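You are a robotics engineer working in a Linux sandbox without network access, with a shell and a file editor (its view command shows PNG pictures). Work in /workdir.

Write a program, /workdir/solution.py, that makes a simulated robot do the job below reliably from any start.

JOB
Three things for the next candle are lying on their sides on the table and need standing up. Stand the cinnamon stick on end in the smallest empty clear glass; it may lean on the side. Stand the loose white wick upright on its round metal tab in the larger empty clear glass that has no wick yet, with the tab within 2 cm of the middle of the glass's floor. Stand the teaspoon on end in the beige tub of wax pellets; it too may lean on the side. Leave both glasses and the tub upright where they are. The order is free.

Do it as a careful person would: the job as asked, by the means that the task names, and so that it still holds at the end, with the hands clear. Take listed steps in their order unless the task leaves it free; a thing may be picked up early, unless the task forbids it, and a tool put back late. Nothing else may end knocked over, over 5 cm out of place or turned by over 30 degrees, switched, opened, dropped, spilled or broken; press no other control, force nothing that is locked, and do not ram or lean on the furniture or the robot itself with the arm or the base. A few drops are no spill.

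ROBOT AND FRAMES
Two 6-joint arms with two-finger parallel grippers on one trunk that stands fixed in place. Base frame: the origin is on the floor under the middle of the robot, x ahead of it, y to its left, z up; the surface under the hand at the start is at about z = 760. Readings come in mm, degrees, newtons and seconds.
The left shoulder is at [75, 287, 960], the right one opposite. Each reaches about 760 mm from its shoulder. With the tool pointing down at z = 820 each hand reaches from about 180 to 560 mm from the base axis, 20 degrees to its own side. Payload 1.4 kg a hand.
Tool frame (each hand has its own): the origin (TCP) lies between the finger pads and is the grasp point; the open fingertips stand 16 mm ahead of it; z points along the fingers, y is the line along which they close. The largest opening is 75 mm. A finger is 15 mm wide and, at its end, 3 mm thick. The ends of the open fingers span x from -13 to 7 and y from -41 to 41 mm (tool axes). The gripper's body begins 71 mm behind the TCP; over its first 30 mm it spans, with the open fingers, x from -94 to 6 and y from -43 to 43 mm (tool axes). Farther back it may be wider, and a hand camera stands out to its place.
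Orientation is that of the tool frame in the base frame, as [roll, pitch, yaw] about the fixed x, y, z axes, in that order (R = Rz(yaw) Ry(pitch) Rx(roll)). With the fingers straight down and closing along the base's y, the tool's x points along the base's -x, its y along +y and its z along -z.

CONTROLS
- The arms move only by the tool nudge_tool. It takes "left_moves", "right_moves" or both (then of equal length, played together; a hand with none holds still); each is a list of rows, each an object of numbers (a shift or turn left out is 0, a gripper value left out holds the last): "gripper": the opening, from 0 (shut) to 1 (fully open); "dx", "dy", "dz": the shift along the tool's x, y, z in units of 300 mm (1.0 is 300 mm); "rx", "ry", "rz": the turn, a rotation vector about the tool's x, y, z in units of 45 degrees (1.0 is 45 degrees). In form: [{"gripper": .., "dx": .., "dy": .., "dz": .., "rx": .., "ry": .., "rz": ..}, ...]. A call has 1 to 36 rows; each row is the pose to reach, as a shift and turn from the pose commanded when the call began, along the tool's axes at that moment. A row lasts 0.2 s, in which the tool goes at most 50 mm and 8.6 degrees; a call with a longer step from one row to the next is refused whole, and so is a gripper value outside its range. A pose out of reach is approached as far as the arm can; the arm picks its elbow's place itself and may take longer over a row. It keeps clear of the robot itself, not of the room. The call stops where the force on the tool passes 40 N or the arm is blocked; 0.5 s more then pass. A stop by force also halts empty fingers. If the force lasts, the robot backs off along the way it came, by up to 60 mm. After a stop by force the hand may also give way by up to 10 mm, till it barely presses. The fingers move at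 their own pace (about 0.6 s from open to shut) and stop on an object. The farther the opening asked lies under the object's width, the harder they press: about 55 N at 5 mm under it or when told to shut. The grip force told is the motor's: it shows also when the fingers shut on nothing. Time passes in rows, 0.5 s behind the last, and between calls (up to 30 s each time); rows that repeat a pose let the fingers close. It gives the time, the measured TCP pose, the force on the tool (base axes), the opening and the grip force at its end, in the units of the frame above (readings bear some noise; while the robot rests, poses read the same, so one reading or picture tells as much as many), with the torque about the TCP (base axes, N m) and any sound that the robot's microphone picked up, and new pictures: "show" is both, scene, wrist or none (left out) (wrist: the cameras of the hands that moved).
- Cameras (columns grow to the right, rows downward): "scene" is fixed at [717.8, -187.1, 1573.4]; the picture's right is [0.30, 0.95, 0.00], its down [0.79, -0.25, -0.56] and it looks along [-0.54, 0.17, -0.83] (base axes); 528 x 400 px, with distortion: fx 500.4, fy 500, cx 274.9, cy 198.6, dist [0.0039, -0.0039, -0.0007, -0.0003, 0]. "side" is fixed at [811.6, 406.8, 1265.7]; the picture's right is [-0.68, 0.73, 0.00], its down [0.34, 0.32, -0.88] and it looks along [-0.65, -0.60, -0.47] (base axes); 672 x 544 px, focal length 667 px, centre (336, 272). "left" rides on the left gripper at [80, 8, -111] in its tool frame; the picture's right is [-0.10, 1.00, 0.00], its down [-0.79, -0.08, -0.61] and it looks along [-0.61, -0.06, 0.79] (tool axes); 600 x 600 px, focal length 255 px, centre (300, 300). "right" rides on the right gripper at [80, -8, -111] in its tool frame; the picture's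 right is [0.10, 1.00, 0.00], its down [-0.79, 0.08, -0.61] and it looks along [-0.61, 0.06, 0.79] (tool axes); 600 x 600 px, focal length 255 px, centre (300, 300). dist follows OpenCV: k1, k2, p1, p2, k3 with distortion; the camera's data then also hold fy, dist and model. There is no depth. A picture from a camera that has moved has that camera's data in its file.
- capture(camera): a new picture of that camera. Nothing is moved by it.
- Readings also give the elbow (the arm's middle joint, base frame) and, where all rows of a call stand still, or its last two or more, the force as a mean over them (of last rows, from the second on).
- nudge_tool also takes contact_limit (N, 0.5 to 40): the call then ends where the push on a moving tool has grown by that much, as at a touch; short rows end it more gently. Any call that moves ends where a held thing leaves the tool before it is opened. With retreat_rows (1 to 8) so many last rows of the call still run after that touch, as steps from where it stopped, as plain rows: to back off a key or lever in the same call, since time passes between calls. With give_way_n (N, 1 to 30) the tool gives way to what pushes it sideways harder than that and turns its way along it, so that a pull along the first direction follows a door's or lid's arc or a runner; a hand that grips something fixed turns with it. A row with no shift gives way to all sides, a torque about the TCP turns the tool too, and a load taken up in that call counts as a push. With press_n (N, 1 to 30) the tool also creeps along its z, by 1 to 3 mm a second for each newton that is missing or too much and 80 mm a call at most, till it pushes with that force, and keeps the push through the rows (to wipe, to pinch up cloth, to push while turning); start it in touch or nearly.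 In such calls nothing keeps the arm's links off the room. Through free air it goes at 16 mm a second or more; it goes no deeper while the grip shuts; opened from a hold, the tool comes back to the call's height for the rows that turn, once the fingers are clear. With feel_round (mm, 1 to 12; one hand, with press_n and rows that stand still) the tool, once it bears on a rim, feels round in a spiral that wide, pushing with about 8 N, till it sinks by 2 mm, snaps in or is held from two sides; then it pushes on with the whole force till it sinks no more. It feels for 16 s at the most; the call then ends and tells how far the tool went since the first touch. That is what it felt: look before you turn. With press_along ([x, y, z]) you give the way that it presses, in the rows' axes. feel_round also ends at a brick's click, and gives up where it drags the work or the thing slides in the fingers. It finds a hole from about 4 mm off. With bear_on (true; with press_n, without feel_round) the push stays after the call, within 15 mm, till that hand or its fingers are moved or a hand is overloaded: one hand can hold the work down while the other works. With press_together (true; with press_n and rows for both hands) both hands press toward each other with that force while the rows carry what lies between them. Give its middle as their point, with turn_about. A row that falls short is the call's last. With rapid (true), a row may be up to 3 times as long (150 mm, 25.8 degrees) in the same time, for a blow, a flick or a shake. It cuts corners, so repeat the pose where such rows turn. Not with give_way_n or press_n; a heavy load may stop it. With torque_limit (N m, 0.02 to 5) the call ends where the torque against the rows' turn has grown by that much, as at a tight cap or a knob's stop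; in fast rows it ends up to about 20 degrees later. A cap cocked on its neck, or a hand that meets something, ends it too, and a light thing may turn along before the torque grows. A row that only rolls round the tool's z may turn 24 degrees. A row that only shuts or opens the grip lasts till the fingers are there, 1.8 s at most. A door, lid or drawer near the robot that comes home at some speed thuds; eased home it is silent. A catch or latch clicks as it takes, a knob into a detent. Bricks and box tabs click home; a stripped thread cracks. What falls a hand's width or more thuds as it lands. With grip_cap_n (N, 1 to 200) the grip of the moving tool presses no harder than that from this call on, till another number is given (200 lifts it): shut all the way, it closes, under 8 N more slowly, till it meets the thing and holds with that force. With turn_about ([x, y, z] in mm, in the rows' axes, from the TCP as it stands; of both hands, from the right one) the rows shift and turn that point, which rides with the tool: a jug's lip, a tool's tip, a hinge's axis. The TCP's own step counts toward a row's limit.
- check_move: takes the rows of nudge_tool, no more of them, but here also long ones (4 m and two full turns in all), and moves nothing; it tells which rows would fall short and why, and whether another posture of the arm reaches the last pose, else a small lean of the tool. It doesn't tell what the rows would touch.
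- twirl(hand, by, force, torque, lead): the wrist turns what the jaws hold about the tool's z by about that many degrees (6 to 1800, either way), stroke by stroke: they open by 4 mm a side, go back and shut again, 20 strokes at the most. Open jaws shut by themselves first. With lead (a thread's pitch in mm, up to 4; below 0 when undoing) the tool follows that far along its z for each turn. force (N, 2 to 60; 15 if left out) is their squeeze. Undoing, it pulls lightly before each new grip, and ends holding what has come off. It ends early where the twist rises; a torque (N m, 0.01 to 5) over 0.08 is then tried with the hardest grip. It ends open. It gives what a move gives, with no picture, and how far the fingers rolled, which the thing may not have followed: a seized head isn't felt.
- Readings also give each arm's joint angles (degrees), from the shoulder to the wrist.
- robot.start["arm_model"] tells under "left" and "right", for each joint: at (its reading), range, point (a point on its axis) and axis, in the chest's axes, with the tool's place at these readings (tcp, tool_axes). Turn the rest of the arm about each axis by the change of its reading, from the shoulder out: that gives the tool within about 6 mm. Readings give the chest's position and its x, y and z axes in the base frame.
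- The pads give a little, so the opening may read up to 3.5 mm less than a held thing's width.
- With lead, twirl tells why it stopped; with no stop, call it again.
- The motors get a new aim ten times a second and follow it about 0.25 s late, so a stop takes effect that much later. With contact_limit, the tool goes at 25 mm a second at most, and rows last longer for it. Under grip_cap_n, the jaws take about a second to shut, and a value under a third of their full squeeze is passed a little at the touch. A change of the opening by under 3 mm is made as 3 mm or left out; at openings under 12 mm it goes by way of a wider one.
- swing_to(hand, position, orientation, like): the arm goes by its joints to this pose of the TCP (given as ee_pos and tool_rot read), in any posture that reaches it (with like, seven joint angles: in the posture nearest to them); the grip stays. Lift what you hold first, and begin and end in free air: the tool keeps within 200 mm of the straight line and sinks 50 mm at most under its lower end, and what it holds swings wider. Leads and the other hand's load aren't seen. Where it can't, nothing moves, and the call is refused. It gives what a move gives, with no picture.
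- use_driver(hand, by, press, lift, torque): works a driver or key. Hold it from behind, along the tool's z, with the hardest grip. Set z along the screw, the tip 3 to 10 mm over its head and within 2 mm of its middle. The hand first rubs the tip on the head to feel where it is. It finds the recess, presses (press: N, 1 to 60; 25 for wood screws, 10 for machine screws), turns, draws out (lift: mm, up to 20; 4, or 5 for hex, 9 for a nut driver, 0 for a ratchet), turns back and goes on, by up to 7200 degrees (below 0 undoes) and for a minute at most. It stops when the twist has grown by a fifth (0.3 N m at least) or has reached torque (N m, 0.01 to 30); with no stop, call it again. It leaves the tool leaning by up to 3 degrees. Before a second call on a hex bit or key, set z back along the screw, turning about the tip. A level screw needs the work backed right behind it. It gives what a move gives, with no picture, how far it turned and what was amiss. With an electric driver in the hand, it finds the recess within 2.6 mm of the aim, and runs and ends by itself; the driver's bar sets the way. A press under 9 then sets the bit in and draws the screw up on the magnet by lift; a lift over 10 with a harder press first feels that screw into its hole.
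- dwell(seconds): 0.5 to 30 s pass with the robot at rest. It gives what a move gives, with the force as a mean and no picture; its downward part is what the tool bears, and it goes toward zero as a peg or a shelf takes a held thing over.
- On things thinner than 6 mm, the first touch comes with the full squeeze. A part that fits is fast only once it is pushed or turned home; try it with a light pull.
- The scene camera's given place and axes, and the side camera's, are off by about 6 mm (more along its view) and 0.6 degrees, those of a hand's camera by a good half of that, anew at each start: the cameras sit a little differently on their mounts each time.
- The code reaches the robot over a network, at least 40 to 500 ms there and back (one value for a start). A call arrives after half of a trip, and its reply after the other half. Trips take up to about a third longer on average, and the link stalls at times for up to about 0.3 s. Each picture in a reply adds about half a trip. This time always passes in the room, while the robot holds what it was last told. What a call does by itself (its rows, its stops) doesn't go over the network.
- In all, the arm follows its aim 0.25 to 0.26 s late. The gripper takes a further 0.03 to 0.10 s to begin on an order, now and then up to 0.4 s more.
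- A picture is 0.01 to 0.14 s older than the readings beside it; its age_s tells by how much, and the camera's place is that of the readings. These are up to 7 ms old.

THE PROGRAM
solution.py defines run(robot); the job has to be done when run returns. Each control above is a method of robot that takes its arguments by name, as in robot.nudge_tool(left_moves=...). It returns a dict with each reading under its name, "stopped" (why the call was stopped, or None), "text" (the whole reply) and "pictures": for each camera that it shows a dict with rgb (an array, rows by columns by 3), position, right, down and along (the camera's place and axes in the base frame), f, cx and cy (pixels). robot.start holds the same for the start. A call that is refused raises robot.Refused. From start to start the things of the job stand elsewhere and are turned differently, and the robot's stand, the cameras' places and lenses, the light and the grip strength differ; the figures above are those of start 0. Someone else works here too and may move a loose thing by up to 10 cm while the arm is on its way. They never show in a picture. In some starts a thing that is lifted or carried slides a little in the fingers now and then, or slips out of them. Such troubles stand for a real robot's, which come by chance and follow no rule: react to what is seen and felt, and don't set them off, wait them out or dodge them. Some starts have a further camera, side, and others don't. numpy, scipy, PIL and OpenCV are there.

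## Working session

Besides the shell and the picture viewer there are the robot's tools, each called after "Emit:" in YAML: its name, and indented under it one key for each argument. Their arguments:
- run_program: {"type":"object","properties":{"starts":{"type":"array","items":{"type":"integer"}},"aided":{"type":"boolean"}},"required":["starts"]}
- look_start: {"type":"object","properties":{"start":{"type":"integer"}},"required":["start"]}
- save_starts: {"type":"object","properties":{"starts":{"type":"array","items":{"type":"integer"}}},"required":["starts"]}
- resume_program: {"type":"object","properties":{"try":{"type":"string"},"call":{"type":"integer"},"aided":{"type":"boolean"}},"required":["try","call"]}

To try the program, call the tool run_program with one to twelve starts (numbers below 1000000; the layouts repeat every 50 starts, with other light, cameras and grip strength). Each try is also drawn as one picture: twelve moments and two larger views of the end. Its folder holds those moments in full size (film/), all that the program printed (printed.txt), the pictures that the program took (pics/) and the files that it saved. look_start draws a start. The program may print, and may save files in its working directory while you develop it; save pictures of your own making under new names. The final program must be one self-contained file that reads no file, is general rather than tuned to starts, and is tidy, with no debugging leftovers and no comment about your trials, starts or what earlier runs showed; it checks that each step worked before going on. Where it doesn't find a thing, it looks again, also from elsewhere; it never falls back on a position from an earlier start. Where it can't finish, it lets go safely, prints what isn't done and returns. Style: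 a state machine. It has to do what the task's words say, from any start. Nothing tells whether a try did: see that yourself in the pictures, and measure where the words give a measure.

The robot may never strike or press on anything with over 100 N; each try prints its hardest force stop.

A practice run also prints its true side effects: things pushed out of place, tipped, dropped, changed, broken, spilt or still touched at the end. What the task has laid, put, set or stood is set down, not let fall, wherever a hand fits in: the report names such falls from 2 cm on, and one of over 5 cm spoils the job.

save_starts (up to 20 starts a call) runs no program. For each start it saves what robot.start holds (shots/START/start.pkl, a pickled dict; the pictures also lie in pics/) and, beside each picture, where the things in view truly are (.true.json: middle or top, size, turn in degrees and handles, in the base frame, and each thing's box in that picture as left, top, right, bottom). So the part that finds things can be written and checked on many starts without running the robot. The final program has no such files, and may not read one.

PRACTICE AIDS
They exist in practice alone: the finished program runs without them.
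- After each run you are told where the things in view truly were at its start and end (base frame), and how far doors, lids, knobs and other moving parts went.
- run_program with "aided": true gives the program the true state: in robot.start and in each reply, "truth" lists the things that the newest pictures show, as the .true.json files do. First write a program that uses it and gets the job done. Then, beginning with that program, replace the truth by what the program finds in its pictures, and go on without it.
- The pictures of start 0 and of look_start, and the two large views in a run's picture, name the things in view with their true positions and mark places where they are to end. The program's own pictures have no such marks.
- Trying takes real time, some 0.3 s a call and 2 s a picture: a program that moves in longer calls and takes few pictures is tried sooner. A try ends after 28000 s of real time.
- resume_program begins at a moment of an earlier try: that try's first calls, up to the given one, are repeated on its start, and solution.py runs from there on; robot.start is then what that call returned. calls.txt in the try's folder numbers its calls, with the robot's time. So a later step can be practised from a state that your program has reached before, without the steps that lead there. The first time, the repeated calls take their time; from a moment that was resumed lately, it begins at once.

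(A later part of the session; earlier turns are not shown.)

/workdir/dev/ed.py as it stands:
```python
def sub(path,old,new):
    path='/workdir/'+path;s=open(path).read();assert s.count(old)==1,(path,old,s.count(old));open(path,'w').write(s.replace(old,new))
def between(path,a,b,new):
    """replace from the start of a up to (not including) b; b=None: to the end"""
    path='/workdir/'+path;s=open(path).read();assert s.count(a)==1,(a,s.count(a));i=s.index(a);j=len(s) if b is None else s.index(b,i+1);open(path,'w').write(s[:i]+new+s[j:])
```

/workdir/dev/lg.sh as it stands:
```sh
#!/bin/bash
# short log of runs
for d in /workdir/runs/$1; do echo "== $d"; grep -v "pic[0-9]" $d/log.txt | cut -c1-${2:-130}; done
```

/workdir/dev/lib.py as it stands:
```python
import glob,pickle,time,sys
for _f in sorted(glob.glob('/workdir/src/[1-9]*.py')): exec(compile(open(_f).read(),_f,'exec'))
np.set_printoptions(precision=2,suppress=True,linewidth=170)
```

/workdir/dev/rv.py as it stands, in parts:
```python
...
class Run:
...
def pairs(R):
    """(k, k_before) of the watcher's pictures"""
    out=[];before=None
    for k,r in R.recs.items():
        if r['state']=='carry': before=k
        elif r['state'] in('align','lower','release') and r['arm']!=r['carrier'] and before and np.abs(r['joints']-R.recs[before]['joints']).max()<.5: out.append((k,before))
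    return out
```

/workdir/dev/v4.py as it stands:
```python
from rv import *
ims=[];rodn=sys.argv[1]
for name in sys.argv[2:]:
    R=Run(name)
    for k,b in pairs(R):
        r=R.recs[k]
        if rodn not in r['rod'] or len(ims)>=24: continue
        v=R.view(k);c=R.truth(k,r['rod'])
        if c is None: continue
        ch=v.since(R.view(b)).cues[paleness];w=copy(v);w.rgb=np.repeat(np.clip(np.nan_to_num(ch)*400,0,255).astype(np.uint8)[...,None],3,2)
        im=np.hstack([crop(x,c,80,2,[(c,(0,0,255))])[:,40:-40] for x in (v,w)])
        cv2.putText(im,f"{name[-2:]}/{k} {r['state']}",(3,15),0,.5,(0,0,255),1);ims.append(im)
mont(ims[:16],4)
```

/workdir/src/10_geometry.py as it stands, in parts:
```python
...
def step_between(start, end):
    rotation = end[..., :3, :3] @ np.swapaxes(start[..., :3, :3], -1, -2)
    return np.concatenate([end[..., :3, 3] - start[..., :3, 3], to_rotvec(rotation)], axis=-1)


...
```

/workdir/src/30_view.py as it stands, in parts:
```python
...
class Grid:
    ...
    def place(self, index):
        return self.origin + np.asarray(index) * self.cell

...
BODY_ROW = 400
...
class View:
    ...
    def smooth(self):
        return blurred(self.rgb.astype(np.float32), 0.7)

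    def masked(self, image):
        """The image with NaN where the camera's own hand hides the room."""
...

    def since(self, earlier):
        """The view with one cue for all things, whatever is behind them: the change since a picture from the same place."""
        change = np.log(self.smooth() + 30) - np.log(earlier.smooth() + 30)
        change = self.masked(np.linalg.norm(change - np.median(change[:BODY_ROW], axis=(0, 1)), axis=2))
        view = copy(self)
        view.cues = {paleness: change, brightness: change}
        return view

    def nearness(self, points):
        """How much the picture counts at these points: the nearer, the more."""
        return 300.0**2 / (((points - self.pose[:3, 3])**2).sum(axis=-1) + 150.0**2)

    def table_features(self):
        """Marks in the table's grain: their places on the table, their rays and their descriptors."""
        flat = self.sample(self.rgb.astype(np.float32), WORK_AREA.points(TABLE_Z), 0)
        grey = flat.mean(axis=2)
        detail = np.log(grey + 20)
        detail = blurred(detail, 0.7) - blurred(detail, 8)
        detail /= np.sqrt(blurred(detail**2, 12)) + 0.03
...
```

View /tmp/m.png

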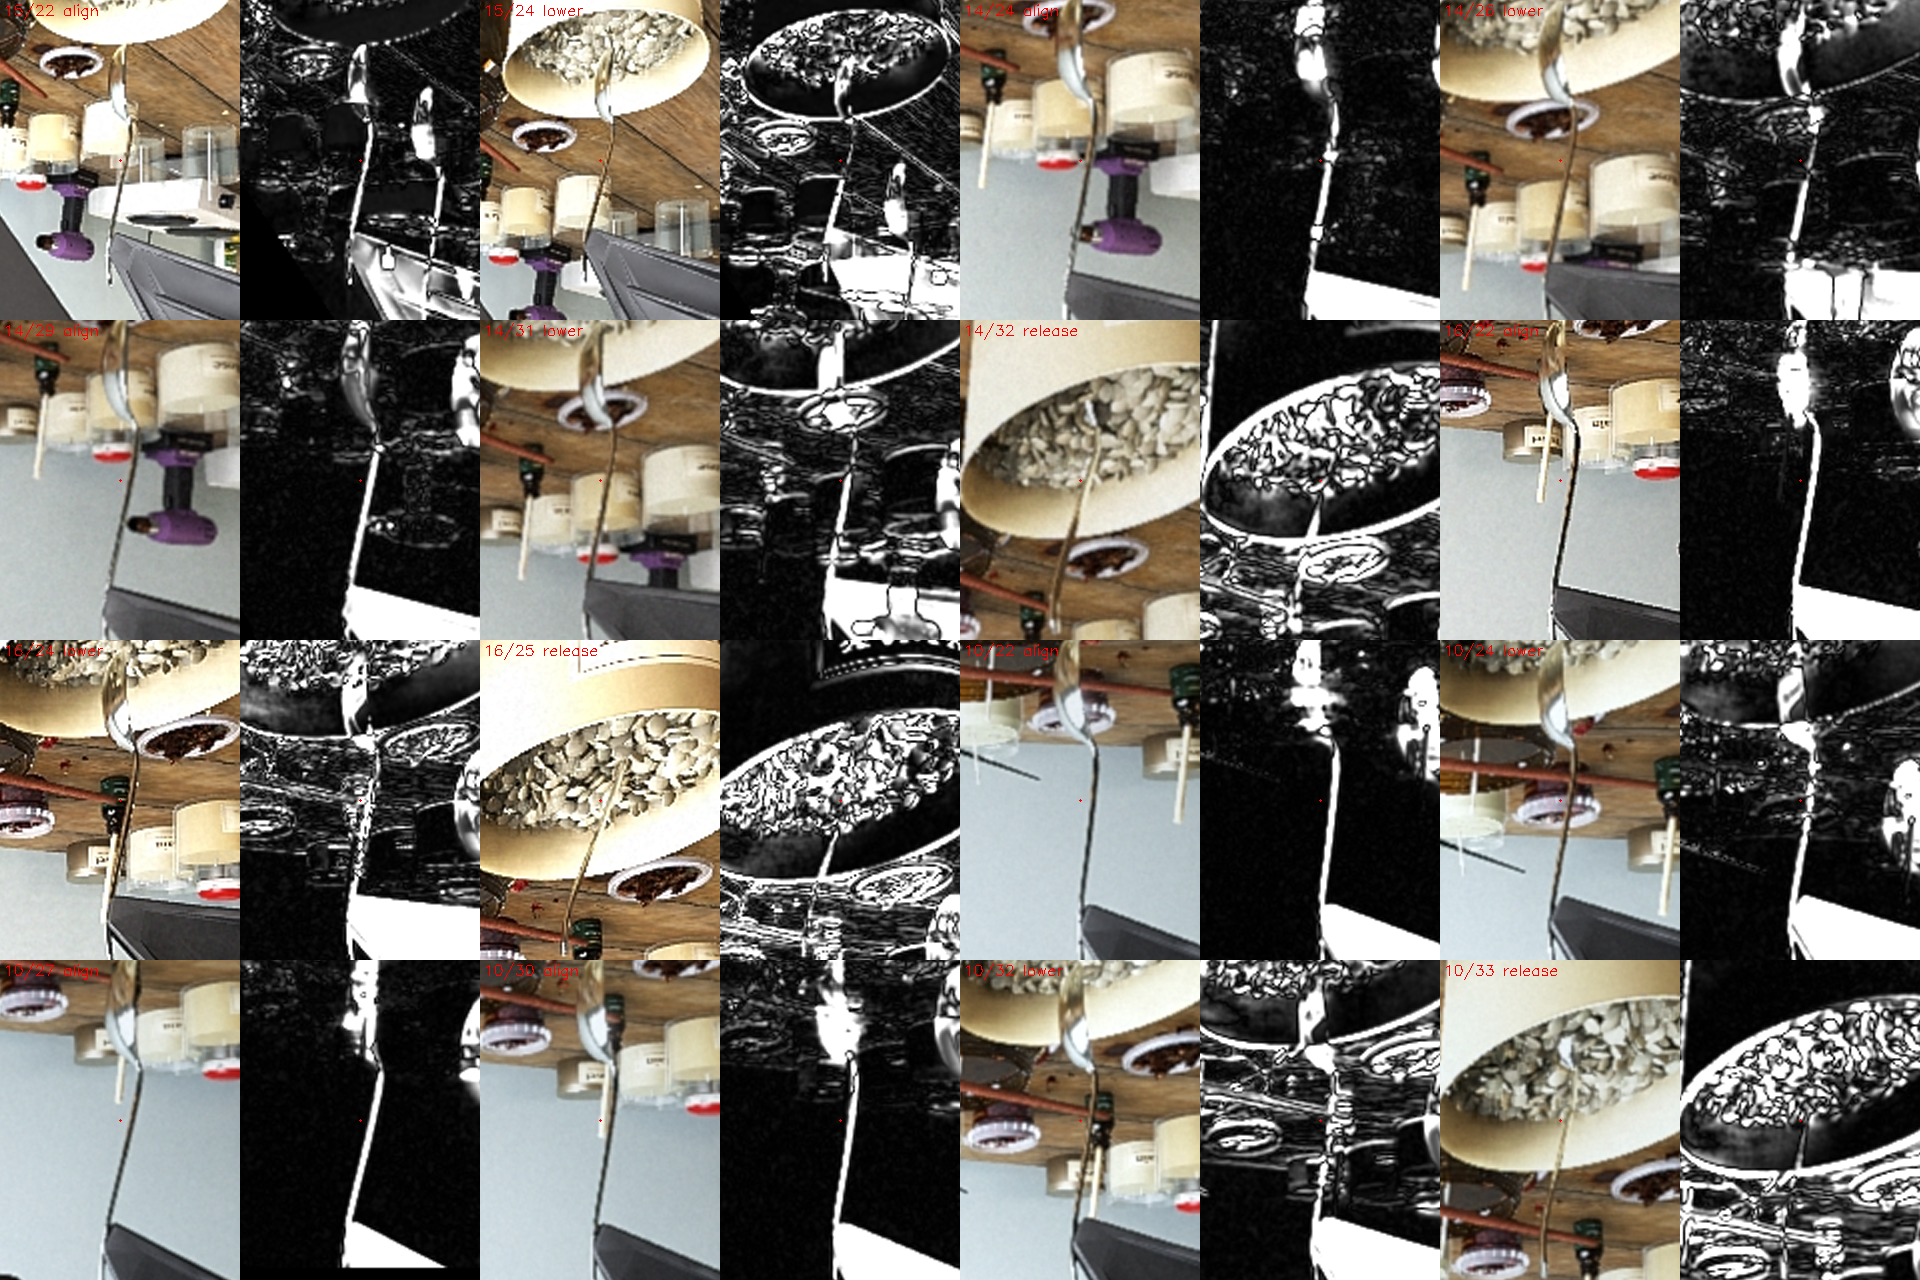

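```bash
cd /workdir && cat > dev/v5.py <<'E'
from rv import *
for name in sys.argv[1:]:
    R=Run(name)
    for k,b in pairs(R):
        r=R.recs[k];print(name[-2:],k,r['state'],r['rod'][:5],(r['joints']-R.recs[b]['joints']).round(2),step_between(R.recs[b]['pose'],r['pose']).round(1))
    print([ (k,r['state'],np.abs(r['joints']-R.recs[k-2]['joints']).max().round(2)) for k,r in R.recs.items() if r['state']=='release' and r['arm']!=r['carrier']])
E
python3 dev/v5.py 011_start15 011_start14 011_start16 | head -40; tail -3 runs/011_start15/calls.txt | cut -c1-200
```

```text
15 22 align teasp [ 0.    0.1  -0.21  0.11 -0.    0.  ] [ 0.1  0.1 -0.   0.  -0.1  0. ]
15 24 lower teasp [-0.01  0.16 -0.41  0.15  0.01 -0.01] [ 0.5  0.7  0.2  0.1 -0.1  0. ]
15 32 align cinna [ 0.03  0.06 -0.01 -0.25  0.04 -0.06] [ 0.8  0.7 -0.3  0.1 -0.2  0. ]
15 34 lower cinna [ 0.03  0.15 -0.2  -0.25  0.14 -0.06] [ 1.3  1.9 -0.1  0.1 -0.3  0. ]
15 35 release cinna [ 0.09  0.28 -0.37 -0.31  0.1  -0.01] [ 1.9  2.4 -0.3  0.2 -0.3  0.1]
15 42 align wick [ 0.02 -0.04  0.18 -0.13 -0.05 -0.06] [-0.3  0.  -0.7 -0.   0.1  0. ]
15 44 lower wick [ 0.05  0.04  0.2  -0.02 -0.03 -0.01] [-0.6  0.3 -1.2 -0.   0.2  0.1]
15 45 release wick [ 0.08  0.11  0.31 -0.12  0.03 -0.06] [-1.1  0.8 -1.7 -0.1  0.3  0.1]
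[(25, 'release', np.float64(69.26)), (35, 'release', np.float64(68.29)), (45, 'release', np.float64(48.05))]
14 24 align teasp [-0.06 -0.01  0.05 -0.04 -0.03  0.04] [-0.1  0.  -0.3  0.  -0.  -0. ]
14 26 lower teasp [-0.05  0.01  0.09 -0.09 -0.03  0.04] [-0.1  0.1 -0.6 -0.   0.   0. ]
14 29 align teasp [-0.04 -0.09  0.13 -0.18  0.08 -0.07] [ 0.2  0.4  0.1  0.  -0.  -0. ]
14 31 lower teasp [-0.01 -0.02 -0.02 -0.18 -0.03  0.01] [ 0.5  0.8  0.2  0.1 -0.1 -0. ]
14 32 release teasp [-0.01  0.02 -0.03 -0.42 -0.03  0.1 ] [ 0.9  2.1  0.1  0.3 -0.2 -0.1]
14 43 align cinna [ 0.    0.06 -0.16  0.11  0.06 -0.08] [ 0.4  0.1  0.   0.  -0.1  0.1]
14 46 align cinna [ 0.03  0.02  0.02 -0.04 -0.02  0.02] [ 0.2 -0.  -0.1  0.   0.1  0.1]
14 48 lower cinna [ 0.11  0.06  0.03  0.01 -0.03 -0.01] [ 0.3  0.3 -0.9  0.   0.1  0.2]
14 51 align cinna [ 0.03  0.07 -0.16  0.08 -0.02  0.02] [ 0.5  0.2  0.2  0.  -0.   0.1]
14 54 align cinna [ 0.08 -0.    0.05 -0.17  0.01  0.11] [ 0.4  0.4  0.1  0.  -0.   0.1]
14 56 lower cinna [ 0.13  0.13 -0.14 -0.15 -0.06  0.09] [ 0.5  1.1  0.2 -0.  -0.1  0.1]
14 57 release cinna [ 0.14  0.16 -0.15 -0.23  0.05  0.05] [ 1.3  1.8 -0.3  0.1 -0.1  0.2]
[(32, 'release', np.float64(76.11)), (57, 'release', np.float64(59.92))]
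16 22 align teasp [-0.03 -0.04  0.06 -0.1   0.09 -0.06] [ 0.   0.2 -0.3  0.  -0.1 -0. ]
16 24 lower teasp [-0.02  0.09 -0.2   0.07  0.03  0.04] [ 0.2  0.1  0.   0.1 -0.1  0. ]
16 25 release teasp [-0.03  0.26 -0.43  0.   -0.01  0.05] [ 0.7  1.3 -0.1  0.2 -0.2 -0. ]
16 32 align cinna [ 0.03  0.06 -0.02  0.11 -0.06  0.08] [-0.4 -0.1 -0.5 -0.   0.   0. ]
16 34 lower cinna [ 0.08  0.06  0.15  0.   -0.17  0.14] [-0.7 -0.  -1.  -0.1  0.1  0. ]
16 35 release cinna [ 0.09  0.13  0.22 -0.02 -0.15  0.12] [-1.1  0.2 -1.7 -0.2  0.2 -0. ]
[(25, 'release', np.float64(79.53)), (35, 'release', np.float64(64.32))]
229 423.6 s capture
230 429.1 s nudge_tool
231 431.2 s nudge_tool
```

```bash
cd /workdir && for s in 12 13; do echo == $s; grep -v "pic[0-9]" runs/010_start$s/log.txt | grep -B7 -A3 "left the tool" | cut -c1-150; done; echo; dev/lg.sh 011_start14 | sed -n 91,100p; grep -h "!!" runs/011_start1[46]/log.txt | grep -v SLID | cut -c1-150
```

```text
== 12
   !!MOVED tabbed wick [435.0, -84.0, 1054.0] -> [332.0, -295.0, 1013.0] 55.0 9.0 between 696.3 699.0
   !!MOVED teaspoon [333.0, 301.0, 998.0] -> [231.0, 278.0, 969.0] 175.0 176.0 between 699.0 700.8
   !!MOVED teaspoon [231.0, 278.0, 969.0] -> [293.0, 106.0, 953.0] 176.0 151.0 between 700.8 703.7
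   !!MOVED teaspoon [293.0, 106.0, 953.0] -> [301.0, 98.0, 949.0] 151.0 79.0 between 703.7 708.2
   !!MOVED teaspoon [301.0, 98.0, 949.0] -> [450.0, 55.0, 949.0] 79.0 123.0 between 708.2 711.7
   !!MOVED teaspoon [450.0, 55.0, 949.0] -> [490.0, 107.0, 767.0] 123.0 99.0 between 711.7 714.5
   text: heard: thud
   INTERRUPTED the left arm stopped: stopped in row 9 (left hand): the held thing left the tool; the commanded pose is now the measured one
714s c397 recover 
714s c397 survey 
   !!MOVED tabbed wick [331.0, -296.0, 1013.0] -> [235.0, -256.0, 971.0] 9.0 2.0 between 753.7 755.6
== 13
   teaspoon 0.89 [354.1 294.3 767.0] err[-0.4 3.3 0.0] tilt 90.0 yaw -91 | true 13 -92.0 [757.0, 778.0]
430s c205 choose 
430s c205 approach teaspoon left lean 20 bearing 40.0
   teaspoon 0.87 [354.1 293.4 767.0] err[-0.3 2.3 0.0] tilt 90.0 yaw -92 | true 13 -92.0 [757.0, 778.0]
   teaspoon 0.89 [354.6 293.8 767.0] err[0.2 2.7 0.0] tilt 90.0 yaw -92 | true 13 -92.0 [757.0, 778.0]
440s c211 grasp 
   touch 0.2 steps 7 miss [0.4 -0.2 0.3 -0.3 0.1 -0.2]
   INTERRUPTED the left arm stopped: stopped in row 4 (left hand): the held thing left the tool; the commanded pose is now the measured one
455s c221 recover 
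   teaspoon 0.49 [346.0 295.8 863.3] err[0.6 4.8 96.3] tilt 46.9 yaw -94 | true 18 -93.0 [756.0, 779.0]
   teaspoon 0.49 [346.0 295.8 863.3] err[0.6 4.8 96.3] tilt 46.9 yaw -94 | true 18 -93.0 [756.0, 779.0]
--
   teaspoon 0.27 REJ [482.5 163.7 943.4] err[-2.6 3.0 -2.6] tilt 3.9 yaw -47 | true 92 2.0 [876.0, 1016.0]
638s c311 survey 
   !!MOVED teaspoon [482.0, 160.0, 946.0] -> [339.0, 291.0, 1000.0] 3.0 -169.0 between 640.2 643.6
   !!MOVED teaspoon [339.0, 291.0, 1000.0] -> [235.0, 253.0, 965.0] -170.0 -151.0 between 647.2 649.3
   !!MOVED teaspoon [235.0, 253.0, 965.0] -> [288.0, 72.0, 946.0] -151.0 -173.0 between 649.3 652.4
   !!MOVED teaspoon [288.0, 72.0, 946.0] -> [271.0, -1.0, 767.0] -173.0 92.0 between 652.4 657.4
   text: heard: thud
   INTERRUPTED the left arm stopped: stopped in row 17 (left hand): the held thing left the tool; the commanded pose is now the measured one
657s c320 recover 
657s c320 survey 
   tub 0.39 [484.6 159.3 760.0] err[0.5 -1.4]

   wick 0.75 [360.8 -38.7 765.0] err[-0.1 -0.8 0.0] tilt 93.3 yaw 90 | true 93 -90.0 [755.0, 774.0]
584s c259 choose 
584s c259 approach wick right lean 20 bearing 30.0
   wick 0.86 [361.1 -38.3 765.0] err[0.2 -0.4 0.0] tilt 93.3 yaw -90 | true 93 -90.0 [755.0, 774.0]
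598s c264 choose 
598s c264 approach wick left lean 6 bearing 0.0 lay [380.0 -30.0]
   wick 0.71 [361.2 -38.1 765.0] err[0.2 -0.2 0.0] tilt 93.3 yaw 89 | true 93 -90.0 [755.0, 774.0]
625s c269 choose 
625s c269 approach wick right lean 20 bearing 30.0
   wick 0.85 [361.0 -38.4 765.0] err[0.1 -0.5 0.0] tilt 93.3 yaw -90 | true 93 -90.0 [755.0, 774.0]
   !!MOVED teaspoon [353.0, 255.0, 767.0] -> [424.0, 272.0, 767.0] -108.0 -115.0 between 131.2 135.1
   !!MOVED cinnamon stick [306.0, 39.0, 765.0] -> [309.0, 37.0, 765.0] -105.0 -103.0 between 398.9 402.1
```

```bash
cd /workdir && python3 - <<'E'
import sys;sys.path.insert(0,'dev')
from ed import *
between('src/30_view.py','    def since(','    def nearness','''    def since(self, earlier):
        """The view with one cue for all things, whatever is behind them: the change since a picture from the same place."""
        now, before = (np.log(view.smooth() + 30) for view in (self, earlier))
        now -= np.median((now - before)[:BODY_ROW], axis=(0, 1))
        greys = [cv2.cvtColor(view.rgb, cv2.COLOR_RGB2GRAY) for view in (self, earlier)]
        marks = cv2.goodFeaturesToTrack(greys[0][:BODY_ROW], 600, 0.003, 8)
        shifts = (cv2.calcOpticalFlowPyrLK(*greys, marks, None)[0] - marks)[:, 0]
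        rows, columns = np.indices(greys[0].shape, np.float32)
        nearest = cKDTree(marks[:, 0]).query(np.dstack([columns, rows])[10::20, 10::20], k=21)[1]
        drift = cv2.resize(np.clip(np.median(shifts[nearest], axis=2), -6, 6), rows.shape[::-1])
        before = cv2.remap(before, columns + drift[..., 0], rows + drift[..., 1], cv2.INTER_CUBIC)
        edges = cv2.morphologyEx(before, cv2.MORPH_GRADIENT, np.ones((3, 3)))
        change = self.masked(np.linalg.norm(np.maximum(np.abs(now - before) - 0.12 * edges, 0), axis=2))
        view = copy(self)
        view.cues = {paleness: change, brightness: change}
        return view

''')
sub('dev/rv.py','.max()<.5','.max()<2')
E
sed -i 's/if rodn not in r\[.rod.\] or len(ims)>=24: continue/if rodn not in r["rod"]+r["state"] or len(ims)>=24: continue/' dev/v4.py; rm -f /tmp/m.png; python3 dev/v4.py release 011_start15 011_start14 011_start16 011_start10
```

```text
(no output)
```

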